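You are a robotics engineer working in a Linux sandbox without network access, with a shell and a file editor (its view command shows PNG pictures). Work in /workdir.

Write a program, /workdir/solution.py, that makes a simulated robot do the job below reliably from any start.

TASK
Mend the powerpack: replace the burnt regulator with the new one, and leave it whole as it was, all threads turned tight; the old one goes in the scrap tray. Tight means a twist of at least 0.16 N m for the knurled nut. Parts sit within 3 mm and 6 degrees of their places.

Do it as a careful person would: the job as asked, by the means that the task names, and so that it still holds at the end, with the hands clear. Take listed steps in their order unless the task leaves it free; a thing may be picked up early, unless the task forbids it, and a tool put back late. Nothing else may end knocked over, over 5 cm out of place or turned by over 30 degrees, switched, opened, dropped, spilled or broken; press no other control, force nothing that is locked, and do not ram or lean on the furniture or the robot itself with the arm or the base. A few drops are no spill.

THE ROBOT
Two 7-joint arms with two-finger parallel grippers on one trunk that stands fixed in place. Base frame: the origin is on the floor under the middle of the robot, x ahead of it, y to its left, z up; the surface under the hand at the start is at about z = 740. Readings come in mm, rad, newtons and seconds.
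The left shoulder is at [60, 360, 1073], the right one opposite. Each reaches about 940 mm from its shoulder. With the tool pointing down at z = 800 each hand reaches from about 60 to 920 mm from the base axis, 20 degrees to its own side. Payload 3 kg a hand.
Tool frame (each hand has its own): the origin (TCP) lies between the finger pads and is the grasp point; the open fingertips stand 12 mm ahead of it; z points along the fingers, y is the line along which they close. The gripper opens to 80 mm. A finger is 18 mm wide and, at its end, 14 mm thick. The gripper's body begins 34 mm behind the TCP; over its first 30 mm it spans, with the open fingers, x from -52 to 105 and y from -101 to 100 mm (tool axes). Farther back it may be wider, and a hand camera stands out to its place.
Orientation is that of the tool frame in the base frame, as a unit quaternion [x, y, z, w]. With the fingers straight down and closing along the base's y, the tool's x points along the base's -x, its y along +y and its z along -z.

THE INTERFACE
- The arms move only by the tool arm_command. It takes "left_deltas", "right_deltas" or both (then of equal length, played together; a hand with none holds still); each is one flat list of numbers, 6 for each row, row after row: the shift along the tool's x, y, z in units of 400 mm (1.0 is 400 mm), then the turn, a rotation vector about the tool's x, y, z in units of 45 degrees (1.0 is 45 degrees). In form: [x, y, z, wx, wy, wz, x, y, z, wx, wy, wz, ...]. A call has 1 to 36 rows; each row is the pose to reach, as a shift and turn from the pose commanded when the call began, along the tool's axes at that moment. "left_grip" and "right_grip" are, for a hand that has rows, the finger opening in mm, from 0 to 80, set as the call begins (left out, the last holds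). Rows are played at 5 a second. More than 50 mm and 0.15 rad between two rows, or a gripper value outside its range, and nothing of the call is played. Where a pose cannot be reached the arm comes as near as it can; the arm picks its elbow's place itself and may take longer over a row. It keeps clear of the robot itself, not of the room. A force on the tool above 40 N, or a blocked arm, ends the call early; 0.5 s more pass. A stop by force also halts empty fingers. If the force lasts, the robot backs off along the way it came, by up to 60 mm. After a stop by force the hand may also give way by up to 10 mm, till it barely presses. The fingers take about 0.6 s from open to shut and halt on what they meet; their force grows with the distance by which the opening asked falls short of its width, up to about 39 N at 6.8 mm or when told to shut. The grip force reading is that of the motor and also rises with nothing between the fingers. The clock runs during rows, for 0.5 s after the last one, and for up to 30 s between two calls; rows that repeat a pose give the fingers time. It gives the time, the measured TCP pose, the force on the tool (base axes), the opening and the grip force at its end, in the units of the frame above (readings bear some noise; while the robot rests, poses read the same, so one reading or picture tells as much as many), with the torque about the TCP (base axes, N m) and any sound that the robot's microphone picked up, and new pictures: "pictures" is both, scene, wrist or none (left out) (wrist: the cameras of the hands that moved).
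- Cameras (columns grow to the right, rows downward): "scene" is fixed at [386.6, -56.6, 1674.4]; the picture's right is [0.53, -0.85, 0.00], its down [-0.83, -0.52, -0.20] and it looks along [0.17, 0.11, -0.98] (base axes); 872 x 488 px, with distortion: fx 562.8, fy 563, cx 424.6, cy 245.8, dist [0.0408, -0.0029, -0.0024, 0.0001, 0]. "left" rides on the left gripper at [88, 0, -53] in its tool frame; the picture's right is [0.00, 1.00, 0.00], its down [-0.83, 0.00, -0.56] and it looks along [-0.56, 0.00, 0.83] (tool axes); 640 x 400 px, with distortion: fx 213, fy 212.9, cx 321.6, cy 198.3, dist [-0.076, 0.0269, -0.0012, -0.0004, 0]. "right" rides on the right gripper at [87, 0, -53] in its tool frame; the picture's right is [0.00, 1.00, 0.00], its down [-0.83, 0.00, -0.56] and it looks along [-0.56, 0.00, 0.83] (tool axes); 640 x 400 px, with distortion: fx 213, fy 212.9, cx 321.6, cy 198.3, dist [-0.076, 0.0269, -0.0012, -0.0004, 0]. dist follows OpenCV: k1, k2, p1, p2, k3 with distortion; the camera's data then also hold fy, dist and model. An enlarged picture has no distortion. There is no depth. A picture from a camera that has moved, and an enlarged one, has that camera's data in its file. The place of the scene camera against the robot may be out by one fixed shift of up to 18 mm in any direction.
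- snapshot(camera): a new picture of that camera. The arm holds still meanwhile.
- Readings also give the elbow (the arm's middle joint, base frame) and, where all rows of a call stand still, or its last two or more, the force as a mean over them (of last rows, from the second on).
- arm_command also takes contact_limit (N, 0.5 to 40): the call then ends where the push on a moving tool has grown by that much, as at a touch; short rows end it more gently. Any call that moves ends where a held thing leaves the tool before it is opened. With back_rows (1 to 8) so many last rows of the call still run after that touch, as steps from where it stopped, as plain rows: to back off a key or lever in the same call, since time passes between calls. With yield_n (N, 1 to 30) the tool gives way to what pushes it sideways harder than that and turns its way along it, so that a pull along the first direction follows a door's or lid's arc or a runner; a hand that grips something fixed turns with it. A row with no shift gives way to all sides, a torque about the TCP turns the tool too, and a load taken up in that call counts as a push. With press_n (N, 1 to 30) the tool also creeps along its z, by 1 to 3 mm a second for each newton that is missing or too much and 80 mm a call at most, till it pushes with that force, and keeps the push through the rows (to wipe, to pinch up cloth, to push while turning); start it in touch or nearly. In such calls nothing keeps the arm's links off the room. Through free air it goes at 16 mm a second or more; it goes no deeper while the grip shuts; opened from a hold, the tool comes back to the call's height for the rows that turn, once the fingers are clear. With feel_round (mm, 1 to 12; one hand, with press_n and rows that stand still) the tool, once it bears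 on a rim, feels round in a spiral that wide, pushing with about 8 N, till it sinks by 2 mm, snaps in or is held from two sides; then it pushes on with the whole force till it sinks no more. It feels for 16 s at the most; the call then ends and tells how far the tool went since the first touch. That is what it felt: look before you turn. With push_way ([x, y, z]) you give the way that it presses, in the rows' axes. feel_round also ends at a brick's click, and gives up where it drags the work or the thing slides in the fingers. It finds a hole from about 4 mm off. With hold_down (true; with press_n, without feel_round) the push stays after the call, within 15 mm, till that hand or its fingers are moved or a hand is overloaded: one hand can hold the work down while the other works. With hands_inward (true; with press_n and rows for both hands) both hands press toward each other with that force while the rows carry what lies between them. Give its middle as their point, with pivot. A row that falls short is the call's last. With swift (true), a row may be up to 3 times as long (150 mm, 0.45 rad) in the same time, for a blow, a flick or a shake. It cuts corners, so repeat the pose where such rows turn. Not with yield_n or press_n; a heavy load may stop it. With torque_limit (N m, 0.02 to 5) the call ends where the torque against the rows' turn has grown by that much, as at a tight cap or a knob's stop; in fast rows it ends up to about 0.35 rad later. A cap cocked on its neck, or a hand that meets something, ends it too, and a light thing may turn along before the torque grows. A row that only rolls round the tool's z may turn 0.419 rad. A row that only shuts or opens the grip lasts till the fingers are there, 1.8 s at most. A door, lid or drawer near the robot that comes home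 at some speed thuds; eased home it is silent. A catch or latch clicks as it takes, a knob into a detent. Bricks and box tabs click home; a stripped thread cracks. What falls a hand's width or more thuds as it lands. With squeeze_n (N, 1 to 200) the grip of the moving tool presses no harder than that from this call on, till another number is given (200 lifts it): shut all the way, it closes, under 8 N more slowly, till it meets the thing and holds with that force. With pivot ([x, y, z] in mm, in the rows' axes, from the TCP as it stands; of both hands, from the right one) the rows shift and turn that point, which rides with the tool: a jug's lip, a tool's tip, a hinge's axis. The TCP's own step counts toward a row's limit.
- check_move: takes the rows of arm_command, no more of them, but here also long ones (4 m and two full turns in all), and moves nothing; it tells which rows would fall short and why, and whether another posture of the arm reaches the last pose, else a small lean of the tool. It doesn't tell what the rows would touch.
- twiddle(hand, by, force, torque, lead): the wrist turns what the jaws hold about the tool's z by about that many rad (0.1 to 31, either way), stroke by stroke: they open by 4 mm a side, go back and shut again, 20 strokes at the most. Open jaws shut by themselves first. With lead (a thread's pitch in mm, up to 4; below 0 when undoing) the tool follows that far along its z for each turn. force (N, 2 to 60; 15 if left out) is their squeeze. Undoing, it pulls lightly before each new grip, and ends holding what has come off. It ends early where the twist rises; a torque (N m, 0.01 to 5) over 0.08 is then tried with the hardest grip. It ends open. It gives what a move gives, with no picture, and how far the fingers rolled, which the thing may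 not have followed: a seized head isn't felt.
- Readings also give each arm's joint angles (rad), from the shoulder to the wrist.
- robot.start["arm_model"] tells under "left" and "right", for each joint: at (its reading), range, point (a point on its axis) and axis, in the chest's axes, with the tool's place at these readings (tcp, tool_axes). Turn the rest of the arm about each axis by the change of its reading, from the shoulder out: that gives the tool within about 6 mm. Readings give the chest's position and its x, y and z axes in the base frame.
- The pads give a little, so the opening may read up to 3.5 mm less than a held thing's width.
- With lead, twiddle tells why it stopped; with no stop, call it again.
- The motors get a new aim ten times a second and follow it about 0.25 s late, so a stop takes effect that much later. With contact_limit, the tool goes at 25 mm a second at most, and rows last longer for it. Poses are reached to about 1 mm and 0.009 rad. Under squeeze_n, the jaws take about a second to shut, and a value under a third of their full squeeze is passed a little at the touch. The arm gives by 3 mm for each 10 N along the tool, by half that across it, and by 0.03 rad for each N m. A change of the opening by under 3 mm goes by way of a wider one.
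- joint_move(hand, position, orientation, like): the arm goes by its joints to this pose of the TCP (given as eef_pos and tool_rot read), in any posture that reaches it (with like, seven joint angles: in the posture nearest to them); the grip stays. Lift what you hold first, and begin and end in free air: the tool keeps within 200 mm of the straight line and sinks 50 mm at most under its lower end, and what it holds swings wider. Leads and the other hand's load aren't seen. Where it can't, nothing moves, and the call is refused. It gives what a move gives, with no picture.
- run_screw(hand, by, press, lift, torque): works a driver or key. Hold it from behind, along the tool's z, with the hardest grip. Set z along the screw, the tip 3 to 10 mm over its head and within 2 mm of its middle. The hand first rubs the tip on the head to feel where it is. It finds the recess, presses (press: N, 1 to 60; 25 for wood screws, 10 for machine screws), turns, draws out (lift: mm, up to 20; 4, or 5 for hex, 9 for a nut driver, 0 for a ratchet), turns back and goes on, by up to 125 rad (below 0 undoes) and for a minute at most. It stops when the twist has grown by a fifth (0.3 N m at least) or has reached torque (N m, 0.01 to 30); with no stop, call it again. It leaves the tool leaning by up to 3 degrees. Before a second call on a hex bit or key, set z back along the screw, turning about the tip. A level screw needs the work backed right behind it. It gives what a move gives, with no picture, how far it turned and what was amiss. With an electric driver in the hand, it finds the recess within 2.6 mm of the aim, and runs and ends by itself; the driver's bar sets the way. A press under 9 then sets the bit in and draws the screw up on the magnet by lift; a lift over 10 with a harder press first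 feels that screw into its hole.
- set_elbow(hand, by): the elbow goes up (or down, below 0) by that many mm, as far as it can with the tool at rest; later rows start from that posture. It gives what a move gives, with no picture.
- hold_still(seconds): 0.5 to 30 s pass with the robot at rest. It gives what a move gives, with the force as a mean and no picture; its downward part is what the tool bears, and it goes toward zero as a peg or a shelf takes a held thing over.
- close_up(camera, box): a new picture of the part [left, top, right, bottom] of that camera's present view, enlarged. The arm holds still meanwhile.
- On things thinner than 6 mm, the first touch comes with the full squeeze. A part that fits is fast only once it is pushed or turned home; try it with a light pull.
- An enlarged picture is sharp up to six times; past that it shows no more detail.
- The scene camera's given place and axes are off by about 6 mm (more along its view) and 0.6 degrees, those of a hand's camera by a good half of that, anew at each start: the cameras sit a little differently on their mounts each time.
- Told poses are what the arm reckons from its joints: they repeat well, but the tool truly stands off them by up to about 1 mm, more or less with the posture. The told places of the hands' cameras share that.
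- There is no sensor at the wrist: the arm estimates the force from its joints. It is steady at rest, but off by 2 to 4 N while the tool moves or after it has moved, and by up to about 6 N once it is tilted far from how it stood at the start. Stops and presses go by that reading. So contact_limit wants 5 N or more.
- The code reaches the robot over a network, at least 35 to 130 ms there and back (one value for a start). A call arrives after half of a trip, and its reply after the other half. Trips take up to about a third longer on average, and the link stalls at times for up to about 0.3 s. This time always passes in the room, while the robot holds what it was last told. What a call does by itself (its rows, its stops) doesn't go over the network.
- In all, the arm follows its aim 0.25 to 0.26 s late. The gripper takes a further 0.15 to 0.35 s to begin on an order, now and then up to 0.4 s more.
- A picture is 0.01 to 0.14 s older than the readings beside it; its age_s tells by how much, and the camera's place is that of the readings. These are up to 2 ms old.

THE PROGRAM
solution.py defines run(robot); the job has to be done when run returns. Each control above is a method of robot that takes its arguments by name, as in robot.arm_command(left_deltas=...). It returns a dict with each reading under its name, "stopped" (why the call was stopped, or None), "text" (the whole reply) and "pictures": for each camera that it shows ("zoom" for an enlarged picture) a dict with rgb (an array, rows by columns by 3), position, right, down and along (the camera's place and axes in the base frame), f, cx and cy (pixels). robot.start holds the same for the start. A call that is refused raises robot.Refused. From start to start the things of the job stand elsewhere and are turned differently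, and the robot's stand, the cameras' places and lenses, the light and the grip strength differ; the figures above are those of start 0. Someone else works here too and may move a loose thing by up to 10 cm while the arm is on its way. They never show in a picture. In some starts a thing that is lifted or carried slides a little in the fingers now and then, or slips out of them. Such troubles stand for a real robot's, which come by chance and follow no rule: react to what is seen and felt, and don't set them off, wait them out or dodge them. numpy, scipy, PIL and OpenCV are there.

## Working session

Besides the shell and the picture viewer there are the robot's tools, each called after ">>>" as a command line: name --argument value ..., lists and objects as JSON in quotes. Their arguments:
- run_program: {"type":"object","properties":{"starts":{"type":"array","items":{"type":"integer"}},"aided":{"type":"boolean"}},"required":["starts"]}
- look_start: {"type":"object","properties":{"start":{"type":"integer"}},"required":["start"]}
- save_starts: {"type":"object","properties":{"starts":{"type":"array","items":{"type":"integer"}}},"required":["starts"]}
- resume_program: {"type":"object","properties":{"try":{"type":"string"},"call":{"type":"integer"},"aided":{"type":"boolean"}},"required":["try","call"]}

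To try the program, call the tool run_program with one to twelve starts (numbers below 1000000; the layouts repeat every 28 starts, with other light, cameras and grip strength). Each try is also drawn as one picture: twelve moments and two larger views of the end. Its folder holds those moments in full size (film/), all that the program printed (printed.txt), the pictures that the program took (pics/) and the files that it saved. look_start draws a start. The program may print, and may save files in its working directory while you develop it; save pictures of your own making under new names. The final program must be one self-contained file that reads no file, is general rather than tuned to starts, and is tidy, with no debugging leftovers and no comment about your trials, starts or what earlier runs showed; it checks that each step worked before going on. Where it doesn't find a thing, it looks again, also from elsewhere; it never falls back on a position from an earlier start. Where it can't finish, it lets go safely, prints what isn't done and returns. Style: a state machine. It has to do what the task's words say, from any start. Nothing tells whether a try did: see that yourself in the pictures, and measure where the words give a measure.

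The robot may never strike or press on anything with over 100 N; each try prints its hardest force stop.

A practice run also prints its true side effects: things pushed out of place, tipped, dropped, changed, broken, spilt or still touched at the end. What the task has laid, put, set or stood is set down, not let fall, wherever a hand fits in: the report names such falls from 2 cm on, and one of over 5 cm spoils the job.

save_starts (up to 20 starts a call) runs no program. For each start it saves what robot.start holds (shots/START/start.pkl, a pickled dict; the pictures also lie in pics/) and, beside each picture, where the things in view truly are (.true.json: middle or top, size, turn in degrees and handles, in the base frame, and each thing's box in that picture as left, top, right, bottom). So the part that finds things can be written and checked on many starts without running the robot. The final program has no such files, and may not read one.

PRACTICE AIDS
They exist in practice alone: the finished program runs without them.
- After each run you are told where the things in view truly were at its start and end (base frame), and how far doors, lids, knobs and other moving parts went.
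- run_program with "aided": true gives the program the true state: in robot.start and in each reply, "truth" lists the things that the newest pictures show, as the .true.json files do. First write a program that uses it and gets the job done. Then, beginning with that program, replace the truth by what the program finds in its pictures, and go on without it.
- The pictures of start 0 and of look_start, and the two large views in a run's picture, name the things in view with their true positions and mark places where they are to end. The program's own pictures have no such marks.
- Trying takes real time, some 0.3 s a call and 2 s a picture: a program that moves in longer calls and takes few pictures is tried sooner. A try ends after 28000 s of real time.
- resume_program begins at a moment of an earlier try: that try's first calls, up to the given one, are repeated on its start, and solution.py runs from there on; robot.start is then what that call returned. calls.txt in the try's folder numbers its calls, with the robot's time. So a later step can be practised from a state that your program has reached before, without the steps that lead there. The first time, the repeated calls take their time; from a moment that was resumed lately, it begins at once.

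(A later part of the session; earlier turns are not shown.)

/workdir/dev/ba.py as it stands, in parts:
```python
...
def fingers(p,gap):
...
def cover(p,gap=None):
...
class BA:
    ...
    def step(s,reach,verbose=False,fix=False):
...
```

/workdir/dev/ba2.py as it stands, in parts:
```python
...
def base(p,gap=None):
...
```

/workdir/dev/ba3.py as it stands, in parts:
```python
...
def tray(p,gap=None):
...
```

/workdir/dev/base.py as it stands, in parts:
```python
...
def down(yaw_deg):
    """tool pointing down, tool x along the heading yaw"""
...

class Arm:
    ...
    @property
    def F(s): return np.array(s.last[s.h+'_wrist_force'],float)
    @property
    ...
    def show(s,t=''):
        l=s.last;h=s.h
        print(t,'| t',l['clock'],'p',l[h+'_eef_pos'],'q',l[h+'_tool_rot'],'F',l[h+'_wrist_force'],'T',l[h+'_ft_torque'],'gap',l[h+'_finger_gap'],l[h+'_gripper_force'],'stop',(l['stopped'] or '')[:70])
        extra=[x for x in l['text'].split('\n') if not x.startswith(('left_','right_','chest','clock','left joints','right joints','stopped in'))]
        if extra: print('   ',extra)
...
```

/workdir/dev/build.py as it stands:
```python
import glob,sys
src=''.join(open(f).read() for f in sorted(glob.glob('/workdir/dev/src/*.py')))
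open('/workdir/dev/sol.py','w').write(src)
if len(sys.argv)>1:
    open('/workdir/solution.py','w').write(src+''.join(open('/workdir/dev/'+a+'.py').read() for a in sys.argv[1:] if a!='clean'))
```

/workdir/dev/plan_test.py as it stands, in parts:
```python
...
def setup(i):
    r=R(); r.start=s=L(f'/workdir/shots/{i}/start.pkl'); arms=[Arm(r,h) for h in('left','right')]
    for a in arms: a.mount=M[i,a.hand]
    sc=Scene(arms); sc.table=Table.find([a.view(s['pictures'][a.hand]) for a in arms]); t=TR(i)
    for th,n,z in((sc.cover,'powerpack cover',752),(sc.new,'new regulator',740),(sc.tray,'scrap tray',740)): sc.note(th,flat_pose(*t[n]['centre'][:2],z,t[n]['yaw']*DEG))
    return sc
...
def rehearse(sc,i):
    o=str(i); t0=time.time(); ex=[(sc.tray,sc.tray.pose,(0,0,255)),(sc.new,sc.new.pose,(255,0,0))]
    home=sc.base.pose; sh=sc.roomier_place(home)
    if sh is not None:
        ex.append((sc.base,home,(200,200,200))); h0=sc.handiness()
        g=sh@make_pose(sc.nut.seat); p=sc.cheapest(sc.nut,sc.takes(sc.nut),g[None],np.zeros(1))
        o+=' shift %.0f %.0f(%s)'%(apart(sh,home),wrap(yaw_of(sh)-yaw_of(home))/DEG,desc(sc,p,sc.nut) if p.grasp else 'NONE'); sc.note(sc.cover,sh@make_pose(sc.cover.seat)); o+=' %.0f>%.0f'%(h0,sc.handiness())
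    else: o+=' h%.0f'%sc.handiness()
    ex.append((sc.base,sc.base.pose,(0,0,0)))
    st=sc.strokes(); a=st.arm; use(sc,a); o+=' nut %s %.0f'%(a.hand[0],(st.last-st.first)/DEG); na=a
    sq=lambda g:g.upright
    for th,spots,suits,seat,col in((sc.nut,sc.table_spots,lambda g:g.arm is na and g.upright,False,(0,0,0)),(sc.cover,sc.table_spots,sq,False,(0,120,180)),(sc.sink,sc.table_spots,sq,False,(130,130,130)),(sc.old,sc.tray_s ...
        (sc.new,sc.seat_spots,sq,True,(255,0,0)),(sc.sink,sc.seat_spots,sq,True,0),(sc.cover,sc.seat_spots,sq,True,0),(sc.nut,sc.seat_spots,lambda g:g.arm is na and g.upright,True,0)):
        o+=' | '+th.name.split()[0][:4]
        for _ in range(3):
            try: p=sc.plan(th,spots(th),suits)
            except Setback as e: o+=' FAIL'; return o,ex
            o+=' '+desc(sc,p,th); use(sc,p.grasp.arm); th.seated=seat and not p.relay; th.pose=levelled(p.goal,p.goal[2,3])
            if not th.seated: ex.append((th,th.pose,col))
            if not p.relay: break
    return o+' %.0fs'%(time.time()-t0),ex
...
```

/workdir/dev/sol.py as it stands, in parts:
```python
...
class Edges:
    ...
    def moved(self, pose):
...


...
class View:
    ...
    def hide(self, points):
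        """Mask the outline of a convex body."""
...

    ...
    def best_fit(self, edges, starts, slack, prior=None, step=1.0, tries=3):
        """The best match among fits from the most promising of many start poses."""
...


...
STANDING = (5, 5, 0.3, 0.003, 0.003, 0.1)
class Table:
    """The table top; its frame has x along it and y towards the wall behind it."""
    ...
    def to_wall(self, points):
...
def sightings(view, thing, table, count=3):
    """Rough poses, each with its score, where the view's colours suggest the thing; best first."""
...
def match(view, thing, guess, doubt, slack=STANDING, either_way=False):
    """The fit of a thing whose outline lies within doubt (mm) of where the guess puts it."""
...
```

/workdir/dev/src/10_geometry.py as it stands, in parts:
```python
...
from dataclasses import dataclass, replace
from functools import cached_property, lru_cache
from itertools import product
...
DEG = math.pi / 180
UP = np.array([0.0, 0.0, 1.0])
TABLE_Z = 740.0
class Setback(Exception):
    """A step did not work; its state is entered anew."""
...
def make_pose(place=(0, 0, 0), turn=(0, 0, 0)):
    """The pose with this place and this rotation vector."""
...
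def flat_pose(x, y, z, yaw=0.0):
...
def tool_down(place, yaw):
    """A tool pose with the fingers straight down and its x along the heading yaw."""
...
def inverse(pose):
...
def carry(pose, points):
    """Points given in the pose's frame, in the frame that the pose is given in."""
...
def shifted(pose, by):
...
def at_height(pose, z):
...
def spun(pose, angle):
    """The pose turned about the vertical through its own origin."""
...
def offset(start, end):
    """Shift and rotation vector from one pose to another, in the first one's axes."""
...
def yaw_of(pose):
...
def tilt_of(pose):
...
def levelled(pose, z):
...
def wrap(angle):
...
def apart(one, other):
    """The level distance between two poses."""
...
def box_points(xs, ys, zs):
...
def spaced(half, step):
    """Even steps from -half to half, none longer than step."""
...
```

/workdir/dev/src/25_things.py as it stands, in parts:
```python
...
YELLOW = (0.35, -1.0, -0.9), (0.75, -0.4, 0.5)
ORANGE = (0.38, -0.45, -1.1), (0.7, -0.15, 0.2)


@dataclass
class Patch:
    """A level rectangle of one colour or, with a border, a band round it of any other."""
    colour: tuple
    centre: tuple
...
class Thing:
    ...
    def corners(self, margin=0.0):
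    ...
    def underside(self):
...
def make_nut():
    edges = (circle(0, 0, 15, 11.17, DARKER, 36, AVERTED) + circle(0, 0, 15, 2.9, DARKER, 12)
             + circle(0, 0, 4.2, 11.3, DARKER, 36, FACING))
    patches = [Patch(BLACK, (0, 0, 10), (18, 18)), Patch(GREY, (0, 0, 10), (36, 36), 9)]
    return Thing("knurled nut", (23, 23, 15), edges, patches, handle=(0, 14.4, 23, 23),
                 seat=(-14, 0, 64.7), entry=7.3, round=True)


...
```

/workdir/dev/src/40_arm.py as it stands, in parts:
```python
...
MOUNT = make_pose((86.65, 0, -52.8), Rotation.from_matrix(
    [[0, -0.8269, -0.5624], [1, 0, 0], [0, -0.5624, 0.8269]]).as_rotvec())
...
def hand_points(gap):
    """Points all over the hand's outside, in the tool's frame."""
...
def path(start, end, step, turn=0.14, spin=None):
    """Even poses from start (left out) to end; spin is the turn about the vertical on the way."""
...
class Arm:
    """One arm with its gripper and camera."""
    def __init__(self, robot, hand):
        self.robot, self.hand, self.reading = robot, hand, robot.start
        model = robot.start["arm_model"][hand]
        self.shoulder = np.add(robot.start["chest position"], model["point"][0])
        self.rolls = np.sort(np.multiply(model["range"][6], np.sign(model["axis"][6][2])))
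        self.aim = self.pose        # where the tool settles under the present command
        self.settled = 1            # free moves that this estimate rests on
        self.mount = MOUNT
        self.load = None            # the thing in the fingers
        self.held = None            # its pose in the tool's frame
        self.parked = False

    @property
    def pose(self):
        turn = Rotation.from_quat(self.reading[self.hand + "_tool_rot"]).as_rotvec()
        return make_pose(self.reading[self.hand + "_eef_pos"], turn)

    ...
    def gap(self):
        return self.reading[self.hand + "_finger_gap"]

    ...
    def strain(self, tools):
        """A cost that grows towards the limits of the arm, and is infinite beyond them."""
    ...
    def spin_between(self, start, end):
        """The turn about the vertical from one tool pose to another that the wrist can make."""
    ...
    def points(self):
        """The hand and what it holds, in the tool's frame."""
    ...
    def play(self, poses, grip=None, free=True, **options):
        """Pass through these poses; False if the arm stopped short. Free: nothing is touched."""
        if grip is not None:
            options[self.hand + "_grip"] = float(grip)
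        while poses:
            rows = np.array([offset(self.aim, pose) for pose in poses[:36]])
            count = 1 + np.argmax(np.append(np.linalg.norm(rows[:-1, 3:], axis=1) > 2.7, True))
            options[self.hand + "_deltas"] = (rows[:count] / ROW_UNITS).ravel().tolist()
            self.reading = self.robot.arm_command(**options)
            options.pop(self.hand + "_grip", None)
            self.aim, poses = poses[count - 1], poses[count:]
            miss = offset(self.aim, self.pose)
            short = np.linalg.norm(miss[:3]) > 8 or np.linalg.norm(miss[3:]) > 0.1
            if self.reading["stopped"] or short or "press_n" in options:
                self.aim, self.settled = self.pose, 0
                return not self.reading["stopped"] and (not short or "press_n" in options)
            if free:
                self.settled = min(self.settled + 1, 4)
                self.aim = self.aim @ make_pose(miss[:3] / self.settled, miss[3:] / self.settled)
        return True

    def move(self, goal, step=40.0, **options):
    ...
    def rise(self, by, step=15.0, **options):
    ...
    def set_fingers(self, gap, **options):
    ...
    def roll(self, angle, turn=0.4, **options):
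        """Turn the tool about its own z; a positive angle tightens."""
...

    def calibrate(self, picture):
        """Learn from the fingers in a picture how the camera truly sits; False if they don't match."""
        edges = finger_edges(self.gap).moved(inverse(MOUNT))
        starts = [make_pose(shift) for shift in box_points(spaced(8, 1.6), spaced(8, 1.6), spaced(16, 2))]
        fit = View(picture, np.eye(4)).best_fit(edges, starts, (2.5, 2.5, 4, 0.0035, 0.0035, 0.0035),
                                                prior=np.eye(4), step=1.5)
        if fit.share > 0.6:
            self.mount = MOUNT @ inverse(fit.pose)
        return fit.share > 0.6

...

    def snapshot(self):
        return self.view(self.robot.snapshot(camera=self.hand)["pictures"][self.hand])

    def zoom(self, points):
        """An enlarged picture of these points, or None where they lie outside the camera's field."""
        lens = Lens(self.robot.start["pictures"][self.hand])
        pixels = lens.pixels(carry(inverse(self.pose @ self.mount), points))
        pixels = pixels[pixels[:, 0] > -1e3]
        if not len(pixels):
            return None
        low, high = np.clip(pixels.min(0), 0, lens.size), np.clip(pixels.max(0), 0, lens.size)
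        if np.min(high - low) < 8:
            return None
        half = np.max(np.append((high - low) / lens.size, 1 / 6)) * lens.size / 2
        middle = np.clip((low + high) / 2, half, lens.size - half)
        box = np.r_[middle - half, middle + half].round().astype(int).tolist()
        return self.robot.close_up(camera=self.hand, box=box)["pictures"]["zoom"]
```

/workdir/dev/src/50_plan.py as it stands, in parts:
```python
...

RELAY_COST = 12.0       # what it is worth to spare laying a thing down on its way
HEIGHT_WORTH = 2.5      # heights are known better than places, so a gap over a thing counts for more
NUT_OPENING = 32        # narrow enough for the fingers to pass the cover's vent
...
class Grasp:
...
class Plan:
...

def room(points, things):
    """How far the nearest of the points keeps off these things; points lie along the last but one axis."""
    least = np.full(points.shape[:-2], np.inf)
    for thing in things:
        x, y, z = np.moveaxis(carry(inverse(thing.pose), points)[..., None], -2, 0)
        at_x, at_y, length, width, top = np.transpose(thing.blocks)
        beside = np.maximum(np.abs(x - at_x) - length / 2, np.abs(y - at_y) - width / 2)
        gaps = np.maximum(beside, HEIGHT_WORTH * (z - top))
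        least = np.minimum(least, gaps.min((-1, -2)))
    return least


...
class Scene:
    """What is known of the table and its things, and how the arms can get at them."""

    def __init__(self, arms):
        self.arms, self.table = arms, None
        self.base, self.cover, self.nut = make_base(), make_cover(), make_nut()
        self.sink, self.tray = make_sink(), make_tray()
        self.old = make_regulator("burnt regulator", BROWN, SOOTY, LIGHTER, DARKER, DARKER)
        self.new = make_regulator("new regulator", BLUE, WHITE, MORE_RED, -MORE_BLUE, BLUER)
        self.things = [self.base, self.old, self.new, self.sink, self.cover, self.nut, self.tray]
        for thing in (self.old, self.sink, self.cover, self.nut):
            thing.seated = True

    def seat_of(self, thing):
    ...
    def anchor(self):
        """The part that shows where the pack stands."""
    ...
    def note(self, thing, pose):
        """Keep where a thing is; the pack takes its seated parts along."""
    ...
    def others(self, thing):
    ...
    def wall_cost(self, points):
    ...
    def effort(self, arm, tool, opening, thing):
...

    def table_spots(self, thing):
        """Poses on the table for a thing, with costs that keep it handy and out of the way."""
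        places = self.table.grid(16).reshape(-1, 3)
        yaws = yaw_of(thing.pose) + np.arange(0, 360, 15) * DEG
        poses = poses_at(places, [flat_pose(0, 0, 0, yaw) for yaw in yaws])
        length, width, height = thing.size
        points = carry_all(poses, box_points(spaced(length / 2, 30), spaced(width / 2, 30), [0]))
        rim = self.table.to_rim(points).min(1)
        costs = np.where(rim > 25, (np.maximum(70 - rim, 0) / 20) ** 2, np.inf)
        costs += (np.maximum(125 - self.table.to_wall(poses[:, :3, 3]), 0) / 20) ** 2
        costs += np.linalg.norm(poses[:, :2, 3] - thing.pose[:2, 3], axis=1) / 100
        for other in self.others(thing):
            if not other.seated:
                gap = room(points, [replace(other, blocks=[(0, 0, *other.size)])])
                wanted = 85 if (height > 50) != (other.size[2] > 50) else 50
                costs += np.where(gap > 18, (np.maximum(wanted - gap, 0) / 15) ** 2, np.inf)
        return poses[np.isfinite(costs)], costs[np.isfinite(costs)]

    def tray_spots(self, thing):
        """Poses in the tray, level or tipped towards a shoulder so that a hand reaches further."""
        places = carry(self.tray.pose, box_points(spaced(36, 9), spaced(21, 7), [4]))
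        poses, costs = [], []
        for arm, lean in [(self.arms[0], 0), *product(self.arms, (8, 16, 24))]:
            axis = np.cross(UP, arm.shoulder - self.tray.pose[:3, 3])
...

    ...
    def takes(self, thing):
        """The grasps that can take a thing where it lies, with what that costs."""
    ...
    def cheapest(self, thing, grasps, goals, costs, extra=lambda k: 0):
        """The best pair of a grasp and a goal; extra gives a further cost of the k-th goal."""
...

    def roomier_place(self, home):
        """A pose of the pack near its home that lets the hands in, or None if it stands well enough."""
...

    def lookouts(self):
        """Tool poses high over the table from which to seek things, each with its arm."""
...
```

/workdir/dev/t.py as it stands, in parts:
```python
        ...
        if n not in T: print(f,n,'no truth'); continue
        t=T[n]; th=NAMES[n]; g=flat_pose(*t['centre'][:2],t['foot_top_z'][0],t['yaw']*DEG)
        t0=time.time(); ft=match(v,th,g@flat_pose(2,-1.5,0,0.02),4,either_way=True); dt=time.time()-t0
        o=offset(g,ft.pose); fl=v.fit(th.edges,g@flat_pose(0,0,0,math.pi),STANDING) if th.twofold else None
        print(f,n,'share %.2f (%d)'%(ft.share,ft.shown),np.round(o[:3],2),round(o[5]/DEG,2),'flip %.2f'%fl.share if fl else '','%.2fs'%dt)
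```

View /workdir/view/m.png

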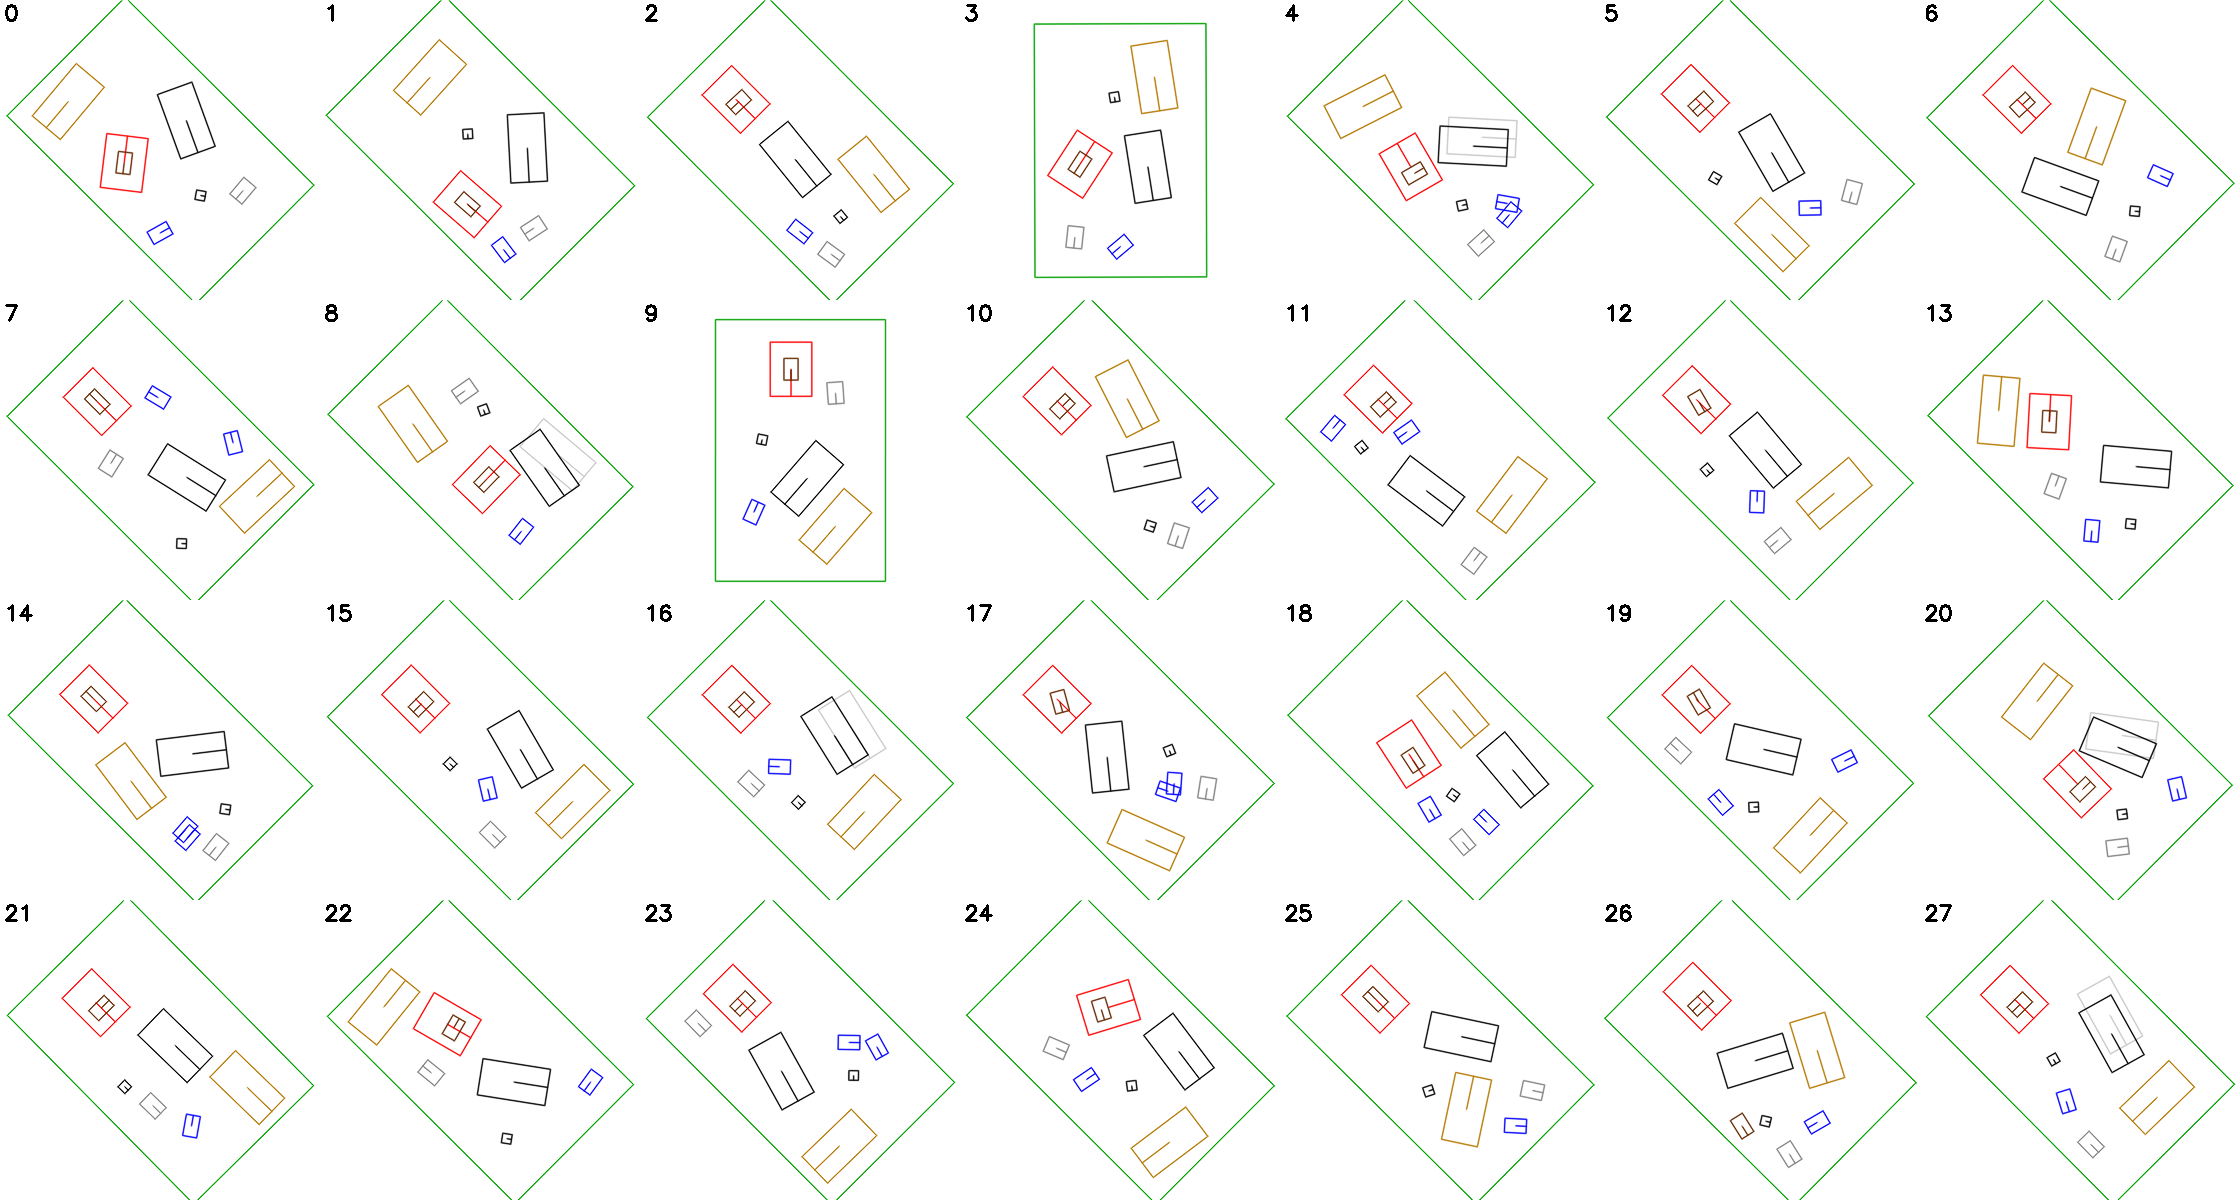

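```bash
cd /workdir && python3 - <<'E'
p='dev/src/50_plan.py'; s=open(p).read()
s=s.replace('''    def table_spots(self, thing):
        """Poses on the table for a thing, with costs that keep it handy and out of the way."""
''','''    def table_spots(self, thing, reserved=()):
        """Poses on the table for a thing, with costs that keep it handy and out of the way."""
''').replace('''        for other in self.others(thing):
            if not other.seated:
                gap''','''        for other in (*self.others(thing), *reserved):
            if not other.seated:
                gap''')
s=s.replace('''    def tray_spots(''','''    def nut_spots(self, nut):
        """Table spots that leave the best one to the cover, which is harder to place."""
        plan = self.plan(self.cover, self.table_spots(self.cover), is_upright)
        return self.table_spots(nut, [replace(self.cover, pose=plan.goal, seated=False)])

    def tray_spots(''')
s=s.replace('''def room(points''','''def is_upright(grasp):
    return grasp.upright


def room(points''')
s=s.replace('''    def lookouts(''','''    def pack_grasp(self, goal):
        """The grasp on the nut by which the closed pack is best moved to this pose."""
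        def cost(grasp):
            tool = goal @ inverse(self.base.pose) @ self.nut.pose @ grasp.hold
            return grasp.cost + grasp.arm.strain(tool) + self.wall_cost(carry(tool, hand_points(grasp.opening)))

        grasp = min(self.takes(self.nut), key=cost, default=None)
        if grasp is None or cost(grasp) == math.inf:
            raise Setback("no hand can move the pack from where it stands")
        return grasp

    def lookouts(''')
open(p,'w').write(s)
p='dev/plan_test.py'; s=open(p).read()
s=s.replace("g=sh@make_pose(sc.nut.seat); p=sc.cheapest(sc.nut,sc.takes(sc.nut),g[None],np.zeros(1))","g=sh@make_pose(sc.nut.seat); gr=sc.pack_grasp(sh); p=Plan(gr,g,gr.cost)").replace("((sc.nut,sc.table_spots","((sc.nut,sc.nut_spots")
open(p,'w').write(s)
E
cat > dev/src/60_crew.py <<'E'


# ---------------------------------------------------------------- handling things

TRAVEL_Z = TABLE_Z + 95     # clear of all that stands on the table
HOVER = 70.0                # over a grasp, the height from which the camera has a good view
NEAR = 22.0                 # and the height at which the fingertips just clear the thing
SURE = 0.5                  # the share of a thing's edges that has to match
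FIRM, HARDEST = 25, 200     # squeezes
IN_HAND = (4, 0.3, 4, 0.01, 0.15, 0.01)     # how a held thing may stray, in the tool's axes
ASKEW = (5, 5, 3, 0.05, 0.05, 0.1)          # how a part may stray that need not stand level
FEELERS = ((0, 0), (0, 0), (1, 0), (-1, 0), (0, 1), (0, -1))    # offsets for a part that won't go in


class Crew:
    """Both arms at the table: they look, pick up, lay down and seat."""

    def __init__(self, robot):
        self.robot = robot
        self.arms = [Arm(robot, hand) for hand in ("left", "right")]
        self.scene = Scene(self.arms)

    # ------------------------------------------------------------ getting about

    def above(self, arm, tool):
        """The tool pose raised till hand and load clear all that is on the table."""
        return shifted(tool, UP * max(TRAVEL_Z - carry(tool, arm.points())[:, 2].min(), 0))

    def hover(self, arm, tool):
        return self.above(arm, shifted(tool, UP * HOVER))

    def fly(self, arm, goal, grip=None):
        """Go up, then across and clear of the wall, to a goal in free air."""
        table, start = self.scene.table, self.above(arm, arm.aim)
        if start[2, 3] > arm.aim[2, 3] + 1:
            self.must(arm, arm.move(start, 20), "rising")

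        def wall(tool):
            return table.to_wall(carry(tool, arm.points())).min()

        keep, poses = min(wall(start), wall(goal), 25), [arm.aim]
        for pose in path(start, goal, 30, spin=arm.spin_between(start, goal)):
            pose = shifted(self.above(arm, pose), table.pose[:3, 1] * min(wall(pose) - keep, 0))
            poses += path(poses[-1], pose, 45, 0.145)
        self.must(arm, arm.play(poses[1:], grip), "on its way")

    def park(self, arm):
        side = np.sign(arm.shoulder[1])
        self.fly(arm, tool_down((305, 271 * side, 1150), -side * 150 * DEG))
        arm.parked = True

    def travel(self, arm, goal, grip=None):
        for other in self.arms:
            if other is not arm and not other.parked:
                self.park(other)
        arm.parked = False
        self.fly(arm, goal, grip)

    @staticmethod
    def must(arm, arrived, doing):
        if not arrived:
            raise Setback(f"the {arm.hand} arm stopped {doing}: {arm.reading['stopped'] or 'out of reach'}")

    # ------------------------------------------------------------ looking

    def calibrate(self, arm):
        """Learn how a camera sits, from its view of the fingers."""
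        zoom = self.robot.close_up(camera=arm.hand, box=[150, 180, 490, 392])["pictures"]["zoom"]
        return arm.calibrate(zoom)

    def glance(self, arm, thing, pose, doubt, slack=STANDING):
        """The pose of a thing within doubt (mm) of this one, from an enlarged picture, or None."""
        picture = arm.zoom(carry(pose, thing.corners(doubt + 3)))
        if picture is None:
            return None
        view = arm.view(picture)
        if arm.load:
            view.hide(carry(view.tool @ arm.held, arm.load.corners(1.5)))
        fit = match(view, thing, pose, doubt, slack)
        return fit.pose if fit.share >= SURE and fit.matched >= 16 else None

    def spot(self, views, thing):
        """The likeliest pose of a thing in these wide views, or None."""
        found = [(score * fit.share, fit.pose) for view in views
                 for score, guess in sightings(view, thing, self.scene.table) if score > 0.3
                 for fit in [match(view, thing, guess, 6, either_way=True)]]
        score, pose = max(found, key=lambda pair: pair[0], default=(0, None))
        return pose if score > 0.15 else None

    def find(self, thing, views=()):
        """Seek a thing in these views, and then from one lookout after another."""
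        lookouts = self.scene.lookouts()
        pose = self.spot(views, thing)
        while pose is None:
            if not lookouts:
                raise Setback(f"the {thing.name} is nowhere to be seen")
            arm, tool = lookouts.pop(0)
            self.travel(arm, tool)
            pose = self.spot([arm.snapshot()], thing)
        self.scene.note(thing, pose)

    def watch(self, arm, thing, doubt):
        """Bring a thing's pose up to date; where it is gone, find it and begin the step anew."""
        pose = self.glance(arm, thing, thing.pose, doubt)
        if pose is None:
            self.find(self.scene.anchor() if thing.seated else thing, [arm.snapshot()])
            raise Setback(f"the {thing.name} was not where it had been seen")
        self.scene.note(thing, pose)

    def check_load(self, arm):
        """Measure how the held thing sits in the fingers."""
        thing = arm.load
        view = arm.view(arm.zoom(carry(arm.pose @ arm.held, thing.corners(7))))
        starts = [view.tool @ make_pose(shift, (0, lean * DEG, 0))
                  for shift in box_points(spaced(6, 1.5), [0], spaced(6, 1.5)) for lean in range(-12, 13, 3)]
        fit = view.best_fit(thing.edges.moved(arm.held), starts, IN_HAND)
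        if abs(arm.gap - arm.width) > 3 or fit.share < SURE:
            raise Setback(f"the {thing.name} is not in the fingers as it should be")
        arm.held = inverse(view.tool) @ fit.pose @ arm.held

    # ------------------------------------------------------------ picking up and letting go

    def reach_for(self, thing, grasp):
        """Bring the open fingers round a thing."""
        arm = grasp.arm
        self.travel(arm, self.hover(arm, grasp.tool(thing.pose)), grasp.opening)
        if thing.seated and thing is not self.scene.anchor():
            self.watch(arm, self.scene.anchor(), 8)
        self.watch(arm, thing, 8)
        if self.scene.effort(arm, grasp.tool(thing.pose), grasp.opening, thing) == math.inf:
            raise Setback(f"the {thing.name} lies too close for the grasp that was planned")
        self.must(arm, arm.move(shifted(grasp.tool(thing.pose), UP * NEAR), 15), "coming down")
        self.watch(arm, thing, 2)
        tool = grasp.tool(thing.pose)
        over = shifted(tool, UP * NEAR)
        self.must(arm, arm.play([over] + path(over, tool, 5), contact_limit=8), f"at the {thing.name}")

    def grip(self, arm, thing, width, squeeze):
        arm.set_fingers(0, squeeze_n=squeeze)
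        if abs(arm.gap - width) > 3:
            raise Setback(f"the fingers did not close on the {thing.name}")

    def take(self, thing, grasp):
        """Lift the thing that is between the fingers, and see that it came along."""
        arm = grasp.arm
        self.grip(arm, thing, grasp.width, HARDEST if thing is self.scene.cover else FIRM)
        arm.load, arm.held, arm.width = thing, inverse(grasp.hold), arm.gap
        guided = thing.entry + 4 if thing.seated else 6
        self.must(arm, arm.rise(guided, 5, contact_limit=12, free=False), f"lifting the {thing.name}")
        thing.seated = False
        self.must(arm, arm.move(self.above(arm, arm.aim), 20), f"lifting the {thing.name}")
        self.check_load(arm)

    def lower(self, arm, goal, entry):
        """Let the held thing down till it bears; gives how far over the goal it then is."""
        def tool(height):
            return shifted(goal @ inverse(arm.held), UP * height)

        over = at_height(tool(0), arm.aim[2, 3])
        if arm.play(path(arm.aim, over, 10) + path(over, tool(entry + 4), 5), contact_limit=8):
            self.check_load(arm)
            arm.play([tool(entry + 4)] + path(tool(entry + 4), tool(-2.5), 1.5), contact_limit=6, free=False)
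        height = arm.pose[2, 3] - tool(0)[2, 3]
        arm.aim = arm.pose
        return height

    def release(self, arm):
        """Open the fingers and draw the hand up and off."""
        arm.set_fingers(round(arm.gap + 9))
        arm.load = None
        self.must(arm, arm.rise(NEAR, 8, contact_limit=10), "leaving")
        self.must(arm, arm.move(self.above(arm, shifted(arm.aim, UP * (HOVER - NEAR))), 25), "leaving")

    # ------------------------------------------------------------ putting down

    def lay(self, arm, goal):
        """Set the held thing down at a goal on the table or in the tray."""
        thing = arm.load
        self.travel(arm, self.above(arm, goal @ inverse(arm.held)))
        self.check_load(arm)
        if self.lower(arm, goal, 2) > 3:
            raise Setback(f"something is in the way of the {thing.name}")
        thing.pose = levelled(goal, carry(goal, thing.underside())[:, 2].min())
        self.release(arm)
        self.watch(arm, thing, 8)

    def insert(self, arm, goal):
        """Bring the held part down on its seat, at a goal that was given in the base's frame."""
        thing, scene = arm.load, self.scene
        self.travel(arm, self.hover(arm, scene.base.pose @ goal @ inverse(arm.held)))
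        for feeler in FEELERS:
            self.check_load(arm)
            if thing is not scene.cover:
                self.watch(arm, scene.anchor(), 3)
            height = self.lower(arm, scene.base.pose @ shifted(goal, (*feeler, 0)), thing.entry)
            if height < (thing.entry if thing is scene.nut else 1.5):
                return
            self.must(arm, arm.rise(thing.entry + 4 - height, 5, free=False), f"lifting the {thing.name}")
            self.must(arm, arm.move(self.hover(arm, scene.base.pose @ goal @ inverse(arm.held)), 20), "rising")
        raise Setback(f"the {thing.name} does not go on its seat")

    def sits_right(self, arm, thing):
        """Whether a part is seen on its seat."""
        seat = self.scene.seat_of(thing)
        pose = self.glance(arm, thing, seat, 3, ASKEW)
        if pose is None:
            return False
        miss = offset(seat, pose)
        return np.linalg.norm(miss[:3]) < 2.5 and np.linalg.norm(miss[3:]) < 3 * DEG

    def fetch(self, thing, spots, suits):
        """Take up a thing by a grasp that suits one of its spots; gives the arm and that spot."""
        scene = self.scene
        for _ in range(3):
            if thing.pose is None:
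                self.find(thing)
            plan = scene.plan(thing, spots(thing), suits)
            arm, goal = plan.grasp.arm, plan.goal
            if spots == scene.seat_spots and not plan.relay:
                goal = inverse(scene.base.pose) @ goal
                self.travel(arm, self.hover(arm, plan.goal @ plan.grasp.hold), plan.grasp.opening)
                self.watch(arm, scene.anchor(), 8)
            self.reach_for(thing, plan.grasp)
            self.take(thing, plan.grasp)
            if not plan.relay:
                return arm, goal
            self.lay(arm, goal)
        raise Setback(f"no grasp suits the {thing.name}")

    def let_go(self):
        """Leave both hands empty and over the table; what they hold is set down."""
        for arm in self.arms:
            thing = arm.load
            if thing and abs(arm.gap - arm.width) > 3:
                arm.load, thing.pose, thing.seated = None, None, False
            elif thing and not thing.seated:
                thing.pose = arm.pose @ arm.held
                grasp = Grasp(arm, inverse(arm.held), arm.gap, round(arm.gap + 9), 0, True, 0)
                plan = self.scene.cheapest(thing, [grasp], *self.scene.table_spots(thing))
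                self.lay(arm, plan.goal)
            if self.above(arm, arm.aim)[2, 3] > arm.aim[2, 3] + 1:
                self.release(arm)
E
cat > dev/src/70_job.py <<'E'


# ---------------------------------------------------------------- the job

PITCH = 1.0             # of the nut's thread, in mm a turn
TIGHT = 0.3             # N m: the twist to which the nut is turned, well over what counts as tight
MOST_SETBACKS = 6       # in any one state


class State(Enum):
    """The steps of the job, in their order."""
    SURVEY = "find the table and the things on it"
    MAKE_ROOM = "draw the pack off the wall, if the hands need the room"
    UNDO_NUT = "undo the nut and lay it aside"
    LIFT_COVER = "lay the cover aside"
    LIFT_SINK = "lay the heat sink aside"
    SCRAP_OLD = "put the burnt regulator in the scrap tray"
    FIT_NEW = "seat the new regulator"
    FIT_SINK = "seat the heat sink"
    FIT_COVER = "seat the cover"
    START_NUT = "start the nut on its thread"
    TIGHTEN_NUT = "turn the nut tight"
    PUT_BACK = "put the pack back where it stood"
    WITHDRAW = "take the hands clear"
    DONE = "nothing"

    @property
    def following(self):
        states = list(State)
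        return states[states.index(self) + 1]


class Job(Crew):
    """One method for each state; it ends well or raises a Setback."""

    def __init__(self, robot):
        super().__init__(robot)
        self.home = None        # the pose that the pack was drawn away from, in its own frame
        self.turns = 0.0        # how far the nut is undone

    def survey(self):
        for arm in self.arms:
            self.calibrate(arm) or arm.calibrate(self.robot.start["pictures"][arm.hand])
        views = [arm.snapshot() for arm in self.arms]
        self.scene.table = Table.find(views)
        if self.scene.table is None:
            raise Setback("the table is not in sight")
        for thing in (self.scene.cover, self.scene.new, self.scene.tray):
            self.find(thing, views)

    def make_room(self):
        scene = self.scene
        home = scene.base.pose if self.home is None else scene.base.pose @ self.home
        goal = scene.roomier_place(home)
        if goal is not None:
            try:
                self.move_pack(goal)
            finally:
                self.home = inverse(scene.base.pose) @ home

    def undo_nut(self):
        scene, nut = self.scene, self.scene.nut
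        strokes = self.reach_for_nut()
        arm, sweep = strokes.arm, strokes.last - strokes.first
        while True:
            self.grip(arm, nut, nut.handle[3], HARDEST if self.turns < 0.3 else FIRM)
            self.must(arm, arm.roll(-sweep, free=False), "undoing the nut")
            self.turns += sweep / (2 * math.pi)
            if self.turns > 4 and self.nut_is_free(arm):
                break
            if self.turns > 15:
                raise Setback("the nut does not come off")
            self.swing_to(arm, sweep)
        hold = tool_down((0, 0, nut.handle[1]), 0)
        nut.pose = arm.aim @ inverse(hold)
        grasp = Grasp(arm, hold, arm.gap, NUT_OPENING, 0, True, 0)
        plan = scene.cheapest(nut, [grasp], *scene.nut_spots(nut))
        self.take(nut, grasp)
        self.lay(arm, plan.goal)

    def lift_cover(self):
        self.lay(*self.fetch(self.scene.cover, self.scene.table_spots, is_upright))

    def lift_sink(self):
        self.lay(*self.fetch(self.scene.sink, self.scene.table_spots, is_upright))

    def scrap_old(self):
        scene = self.scene
        arm, goal = self.fetch(scene.old, scene.tray_spots, lambda grasp: True)
        goal = inverse(scene.tray.pose) @ goal
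        self.travel(arm, self.above(arm, scene.tray.pose @ goal @ inverse(arm.held)))
        self.watch(arm, scene.tray, 12)
        self.lay(arm, scene.tray.pose @ goal)

    def fit_new(self):
        self.fit(self.scene.new)

    def fit_sink(self):
        self.fit(self.scene.sink)

    def fit_cover(self):
        self.fit(self.scene.cover)

    def start_nut(self):
        scene, nut = self.scene, self.scene.nut
        strokes = scene.strokes()
        sweep = strokes.last - strokes.first
        arm, goal = self.fetch(nut, scene.seat_spots, lambda grasp: grasp.arm is strokes.arm and grasp.upright)
        start = tool_down((0, 0, 0), strokes.last - yaw_of(scene.base.pose)) @ arm.held
        self.insert(arm, spun(goal, yaw_of(start) - yaw_of(goal)))
        for _ in range(4):
            arm.roll(sweep, 0.14, press_n=4, free=False)
            if not self.nut_is_free(arm):
                nut.seated, arm.load = True, None
                self.turns = 6 - sweep / (2 * math.pi)
                self.release(arm)
                return
            arm.roll(-sweep, free=False)
        raise Setback("the nut does not take the thread")

    def tighten_nut(self):
        nut = self.scene.nut
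        strokes = self.reach_for_nut(undoing=False)
        arm, sweep = strokes.arm, strokes.last - strokes.first
        while True:
            self.grip(arm, nut, nut.handle[3], FIRM)
            before = arm.pose
            free = arm.roll(sweep, 0.3, torque_limit=0.15, free=False)
            turned = offset(before, arm.pose)[5]
            self.turns -= turned / (2 * math.pi)
            self.swing_to(arm, -turned)
            if not free and self.twist_home(arm, sweep):
                break
            if self.turns < -3:
                raise Setback("the nut does not get tight")
        self.release(arm)

    def put_back(self):
        if self.home is not None:
            home = self.scene.base.pose @ self.home
            self.move_pack(home)
            self.home = None

    def withdraw(self):
        for arm in sorted(self.arms, key=lambda arm: arm.parked):
            if not arm.parked:
                self.park(arm)

    # ------------------------------------------------------------ what the states share

    def fit(self, part):
        arm, goal = self.fetch(part, self.scene.seat_spots, is_upright)
        self.insert(arm, goal)
        self.release(arm)
        part.pose = self.scene.seat_of(part)
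        if not self.sits_right(arm, part):
            part.pose = None
            raise Setback(f"the {part.name} is not on its seat")
        part.seated = True

    def move_pack(self, goal):
        """Move the closed pack by its nut, just off the table."""
        scene, nut = self.scene, self.scene.nut
        grasp = scene.pack_grasp(goal)
        arm = grasp.arm
        self.reach_for(nut, grasp)
        self.grip(arm, nut, grasp.width, HARDEST)
        start, end = arm.aim, goal @ inverse(scene.base.pose) @ arm.aim
        lifted = [shifted(tool, UP * 4) for tool in (start, end)]
        arm.play(path(start, lifted[0], 2) + path(*lifted, 3, 0.03) + path(lifted[1], end, 1.5), free=False)
        scene.note(scene.cover, arm.pose @ inverse(start) @ scene.cover.pose)
        self.release(arm)
        self.watch(arm, scene.cover, 8)
        if apart(scene.base.pose, goal) > 6:
            raise Setback("the pack did not get to its place")

    def reach_for_nut(self, undoing=True):
        """Bring the open fingers round the nut on its stud, ready for a stroke."""
        scene, nut = self.scene, self.scene.nut
        strokes = scene.strokes()
        if strokes.arm is None:
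            raise Setback("no hand can turn the nut where the pack stands")
        nut.seat = (*nut.seat[:2], NUT_SEAT + PITCH * self.turns)
        nut.pose = scene.seat_of(nut)
        yaw = strokes.first if undoing else strokes.last
        hold = tool_down((0, 0, nut.handle[1]), yaw - yaw_of(nut.pose))
        self.reach_for(nut, Grasp(strokes.arm, hold, nut.handle[3], NUT_OPENING, 0, True, 0))
        return strokes

    def swing_to(self, arm, angle):
        """Open, turn the hand back round the nut and follow it along its thread."""
        nut = self.scene.nut
        arm.set_fingers(NUT_OPENING)
        self.must(arm, arm.roll(angle), "turning back")
        place = (*nut.pose[:2, 3], TABLE_Z + NUT_SEAT + PITCH * max(self.turns, 0) + nut.handle[1])
        arm.aim_next = tool_down(place, yaw_of(arm.aim))
        self.must(arm, arm.move(arm.aim_next), "at the nut")

    def nut_is_free(self, arm):
        """Pull lightly at the held nut; a free one stays raised."""
        before = arm.pose[2, 3]
        arm.rise(2.2, free=False)
        if arm.pose[2, 3] - before > 1.3:
            return True
        arm.rise(-2.2, free=False)
        return False

    def twist_home(self, arm, sweep):
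        """Turn the nut slowly with the hardest grip; True if the twist rose to what is tight."""
        nut = self.scene.nut
        self.grip(arm, nut, nut.handle[3], HARDEST)
        before = arm.pose
        free = arm.roll(min(sweep, 60 * DEG), 0.04, torque_limit=TIGHT, free=False)
        turned = offset(before, arm.pose)[5]
        self.turns -= turned / (2 * math.pi)
        self.swing_to(arm, -turned)
        return not free


def run(robot):
    job, state, setbacks = Job(robot), State.SURVEY, 0
    while state is not State.DONE:
        try:
            if setbacks:
                job.let_go()
            if setbacks > MOST_SETBACKS:
                break
            getattr(job, state.name.lower())()
            state, setbacks = state.following, 0
        except (Setback, robot.Refused) as setback:
            print(f"Setback ({state.value}): {setback}")
            setbacks += 1
            if setbacks > MOST_SETBACKS + 2:
                break
    if state is State.DONE:
        print("The powerpack is mended.")
    else:
        states = list(State)
        print("Not done:", "; ".join(step.value for step in states[states.index(state):-1]))
E
python3 - <<'E'
p='/workdir/dev/src/10_geometry.py'; s=open(p).read()
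s=s.replace("from functools","from enum import Enum\nfrom functools"); open(p,'w').write(s)
p='/workdir/dev/src/25_things.py'; s=open(p).read()
s=s.replace("seat=(-14, 0, 64.7)","seat=(-14, 0, NUT_SEAT)").replace('''

@dataclass
class Patch:''','''
NUT_SEAT = 64.7     # the height of the tight nut's foot over the table


@dataclass
class Patch:''',1).replace("ORANGE = (0.38, -0.45, -1.1), (0.7, -0.15, 0.2)\nNUT","ORANGE = (0.38, -0.45, -1.1), (0.7, -0.15, 0.2)\n\nNUT"); open(p,'w').write(s)
p='/workdir/dev/src/40_arm.py'; s=open(p).read()
s=s.replace("        self.parked = False\n","        self.width = None           # the opening that it gave\n        self.parked = False\n"); open(p,'w').write(s)
E
cat > dev/hook.py <<'E'


# ================================================================ dev hook
import time as _time, pickle as _pickle, traceback as _tb
_log = None
_truth = {}
_now = dict(clock=0.0, n=0, job=None)
_NAMES = {"cover": "powerpack cover"}
def _say(*a):
    _log.write("%6.1f #%d " % (_now["clock"], _now["n"]) + " ".join(str(x) for x in a) + "\n"); _log.flush()
def _r(v, n=1): return "[" + " ".join("%.*f" % (n, x) for x in np.ravel(v)) + "]"
def _true(thing):
    t = _truth.get(_NAMES.get(thing.name, thing.name))
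    if t is None or "centre" not in t: return None
    return flat_pose(*t["centre"][:2], t["foot_top_z"][0], t["yaw"] * DEG), t["tilt"]
def _err(thing, pose):
    t = _true(thing)
    if t is None or pose is None: return ""
    return "ERR %s yaw %.1f tilt %.1f/%s" % (_r(pose[:3, 3] - t[0][:3, 3]), 0 if thing.round else wrap(yaw_of(pose) - yaw_of(t[0])) / DEG, tilt_of(pose) / DEG, t[1])
class _Robot:
    def __init__(s, robot): s._r = robot; s.start = robot.start; s.Refused = robot.Refused
    def __getattr__(s, name):
        def call(**kw):
            try: r = getattr(s._r, name)(**kw)
            except s.Refused as e:
                _say("REFUSED", name, e); raise
            _now["n"] += 1; _now["clock"] = r.get("clock", _now["clock"])
            t = r.get("truth")
            if t is not None:
                for x in (t["things"] if isinstance(t, dict) else t):
                    o = _truth.get(x["name"])
                    if o and "centre" in x and np.linalg.norm(np.subtract(o["centre"], x["centre"])) > 6 and not any(a.load and _NAMES.get(a.load.name, a.load.name) == x["name"] for a in _now["job"].arms):
                        _say("   TRUTH moved", x["name"], o["centre"], o["yaw"], "->", x["centre"], x["yaw"], x["tilt"])
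                    _truth[x["name"]] = x
            if name in ("close_up", "snapshot"):
                _now["pic"] = list(r["pictures"].values())[0]
            elif name == "arm_command":
                h = "left" if "left_deltas" in kw else "right"
                q = Rotation.from_quat(r[h + "_tool_rot"]).as_matrix(); tab = _now["job"].scene.table
                extra = [x for x in r["text"].split("\n") if x and not x.startswith(("left", "right", "chest", "clock", "stopped", "truth"))]
                _say(" ", h[0], len(kw[h + "_deltas"]) // 6, {k: v for k, v in kw.items() if "deltas" not in k}, _r(r[h + "_eef_pos"]), "yaw %.0f" % (math.atan2(q[1, 0], q[0, 0]) / DEG),
                     "F", _r(r[h + "_wrist_force"]), "Tz %.2f" % r[h + "_ft_torque"][2], "gap", r[h + "_finger_gap"],
                     "ELBOW %.0f" % tab.to_wall(np.array(r[h + "_elbow"])) if tab and tab.to_wall(np.array(r[h + "_elbow"])) < 130 else "",
                     "STOP " + r["stopped"][:90] if r["stopped"] else "", str(extra)[:200] if extra else "")
            else: _say(" ", name, kw, r["text"][-200:])
            return r
        return call
def _wrap(cls, name, before=None, after=None):
    f = getattr(cls, name)
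    def g(self, *a, **k):
        if before: before(self, *a, **k)
        r = f(self, *a, **k)
        if after: after(r, self, *a, **k)
        return r
    setattr(cls, name, g)
def _bf(r, self, *a, **k): _now["fit"] = r
_wrap(View, "best_fit", after=_bf)
def _keep(tag, **k):
    _pickle.dump(dict(pic=_now["pic"], truth=dict(_truth), **k), open("%s_%03d.pkl" % (tag, _now["n"]), "wb"))
def _gl(r, self, arm, thing, pose, doubt, *a, **k):
    f = _now["fit"]
    _say("glance", thing.name, "share %.2f/%d" % (f.share, f.shown), "NONE" if r is None else "", "step", _r(f.pose[:3, 3] - pose[:3, 3]), "%.1f" % (wrap(yaw_of(f.pose) - yaw_of(pose)) / DEG), _err(thing, f.pose), "load" if arm.load else "")
    if f.share < 0.62: _keep("gl", thing=thing.name, pose=pose, mount=arm.mount, gap=arm.gap, doubt=doubt)
_wrap(Crew, "glance", after=_gl)
_check = Crew.check_load
def _cl(self, arm):
    h = arm.held
    try: _check(self, arm)
    finally:
        f = _now["fit"]; o = offset(inverse(h), inverse(arm.held))
        _say("load", arm.load.name, "share %.2f/%d" % (f.share, f.shown), "step", _r(arm.held[:3, 3] - h[:3, 3]), _r(o[3:] / DEG), _err(arm.load, arm.pose @ arm.held))
        if f.share < 0.62: _keep("ld", thing=arm.load.name, held=h, mount=arm.mount, gap=arm.gap)
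Crew.check_load = _cl
_wrap(Crew, "lower", after=lambda r, s, arm, *a, **k: _say("lower", arm.load.name, "height %.1f" % r))
_wrap(Crew, "spot", after=lambda r, s, views, thing: _say("spot", thing.name, None if r is None else _r(r[:3, 3]), _err(thing, r)))
_wrap(Arm, "calibrate", after=lambda r, s, p: _say("calibrate", s.hand, r, "share %.2f" % _now["fit"].share, _r(offset(MOUNT, s.mount)[:3], 2)))
_wrap(Scene, "plan", after=lambda p, s, thing, *a: _say("plan", thing.name, p.grasp.arm.hand, "turn %.0f lean %.0f skew %.0f" % (yaw_of(p.grasp.hold) / DEG, tilt_of(p.grasp.hold) / DEG, p.grasp.skew / DEG), "cost %.0f" % p.cost, "RELAY" if p.relay else "", _r(p.goal[:3, 3], 0)))
_wrap(Scene, "roomier_place", after=lambda p, s, h: _say("roomier", None if p is None else _r(offset(h, p) * [1, 1, 1, 57, 57, 57], 0)))
for _s in State:
    if _s is not State.DONE: _wrap(Job, _s.name.lower(), before=lambda self, _s=_s: _say("=====", _s.name, "turns %.2f" % self.turns, "real %.0f" % (_time.time() - _now["t0"])))
_wrap(Job, "__init__", after=lambda r, self, robot: _now.update(job=self))
_Setback_init = Setback.__init__
def _si(self, *a):
    _say("!!!!! SETBACK", *a); _Setback_init(self, *a)
Setback.__init__ = _si
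_run = run
def run(robot):
    global _log
    _log = open("log.txt", "w"); _now["t0"] = _time.time()
    for x in (lambda t: t["things"] if isinstance(t, dict) else t)(robot.start.get("truth") or []): _truth[x["name"]] = x
    try: _run(_Robot(robot))
    except Exception:
        _say(_tb.format_exc()); raise
    _say("END real %.0f" % (_time.time() - _now["t0"]))
E
python3 dev/build.py hook && python3 -c "import solution" && python3 dev/plan_test.py 5 7 10 13 22 25 27 | cut -c1-250
```

```text
5 h9 nut r 155 | knur r0:2 | cove r0:8 | heat r0:2 | burn l0t24:11 | new r0:4 | heat r0:0 | cove r0:0 | knur r0:0 1s
7 h8 nut l 155 | knur l-135:2 | cove l180:8 | heat l180:5 | burn l180:1 | new ~l90p20:43[w11] l180:2 | heat l180:1 | cove l180:3 | knur l180:0 1s
10 h9 nut r 155 | knur r-45:3 | cove r0:6 | heat l180:9 | burn l180t8:4 | new r0:4 | heat l180:5 | cove r0:4 | knur r-45:0 1s
13 h9 nut r 155 | knur r-45:2 | cove l180:29 | heat l180:3 | burn l180:1 | new l180:1 | heat l180:0 | cove l180:3 | knur r-45:3 1s
22 h9 nut l 155 | knur l-135:2 | cove l180:9 | heat l180:4 | burn l180:1 | new r0:4 | heat l180:3 | cove l180:3 | knur l-135:0 1s
25 h9 nut l 155 | knur l-135:3 | cove l180:6 | heat l180:6 | burn l180:1 | new l180:1 | heat l180:1 | cove l180:3 | knur l-135:0 1s
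27 shift 45 0(r-75p20:12) inf>9 nut r 155 | knur r0:2 | cove r0:3 | heat r0:4 | burn l0p10:13[r691] | new r0:3 | heat r0:0 | cove r0:1 | knur r0:0 2s
```

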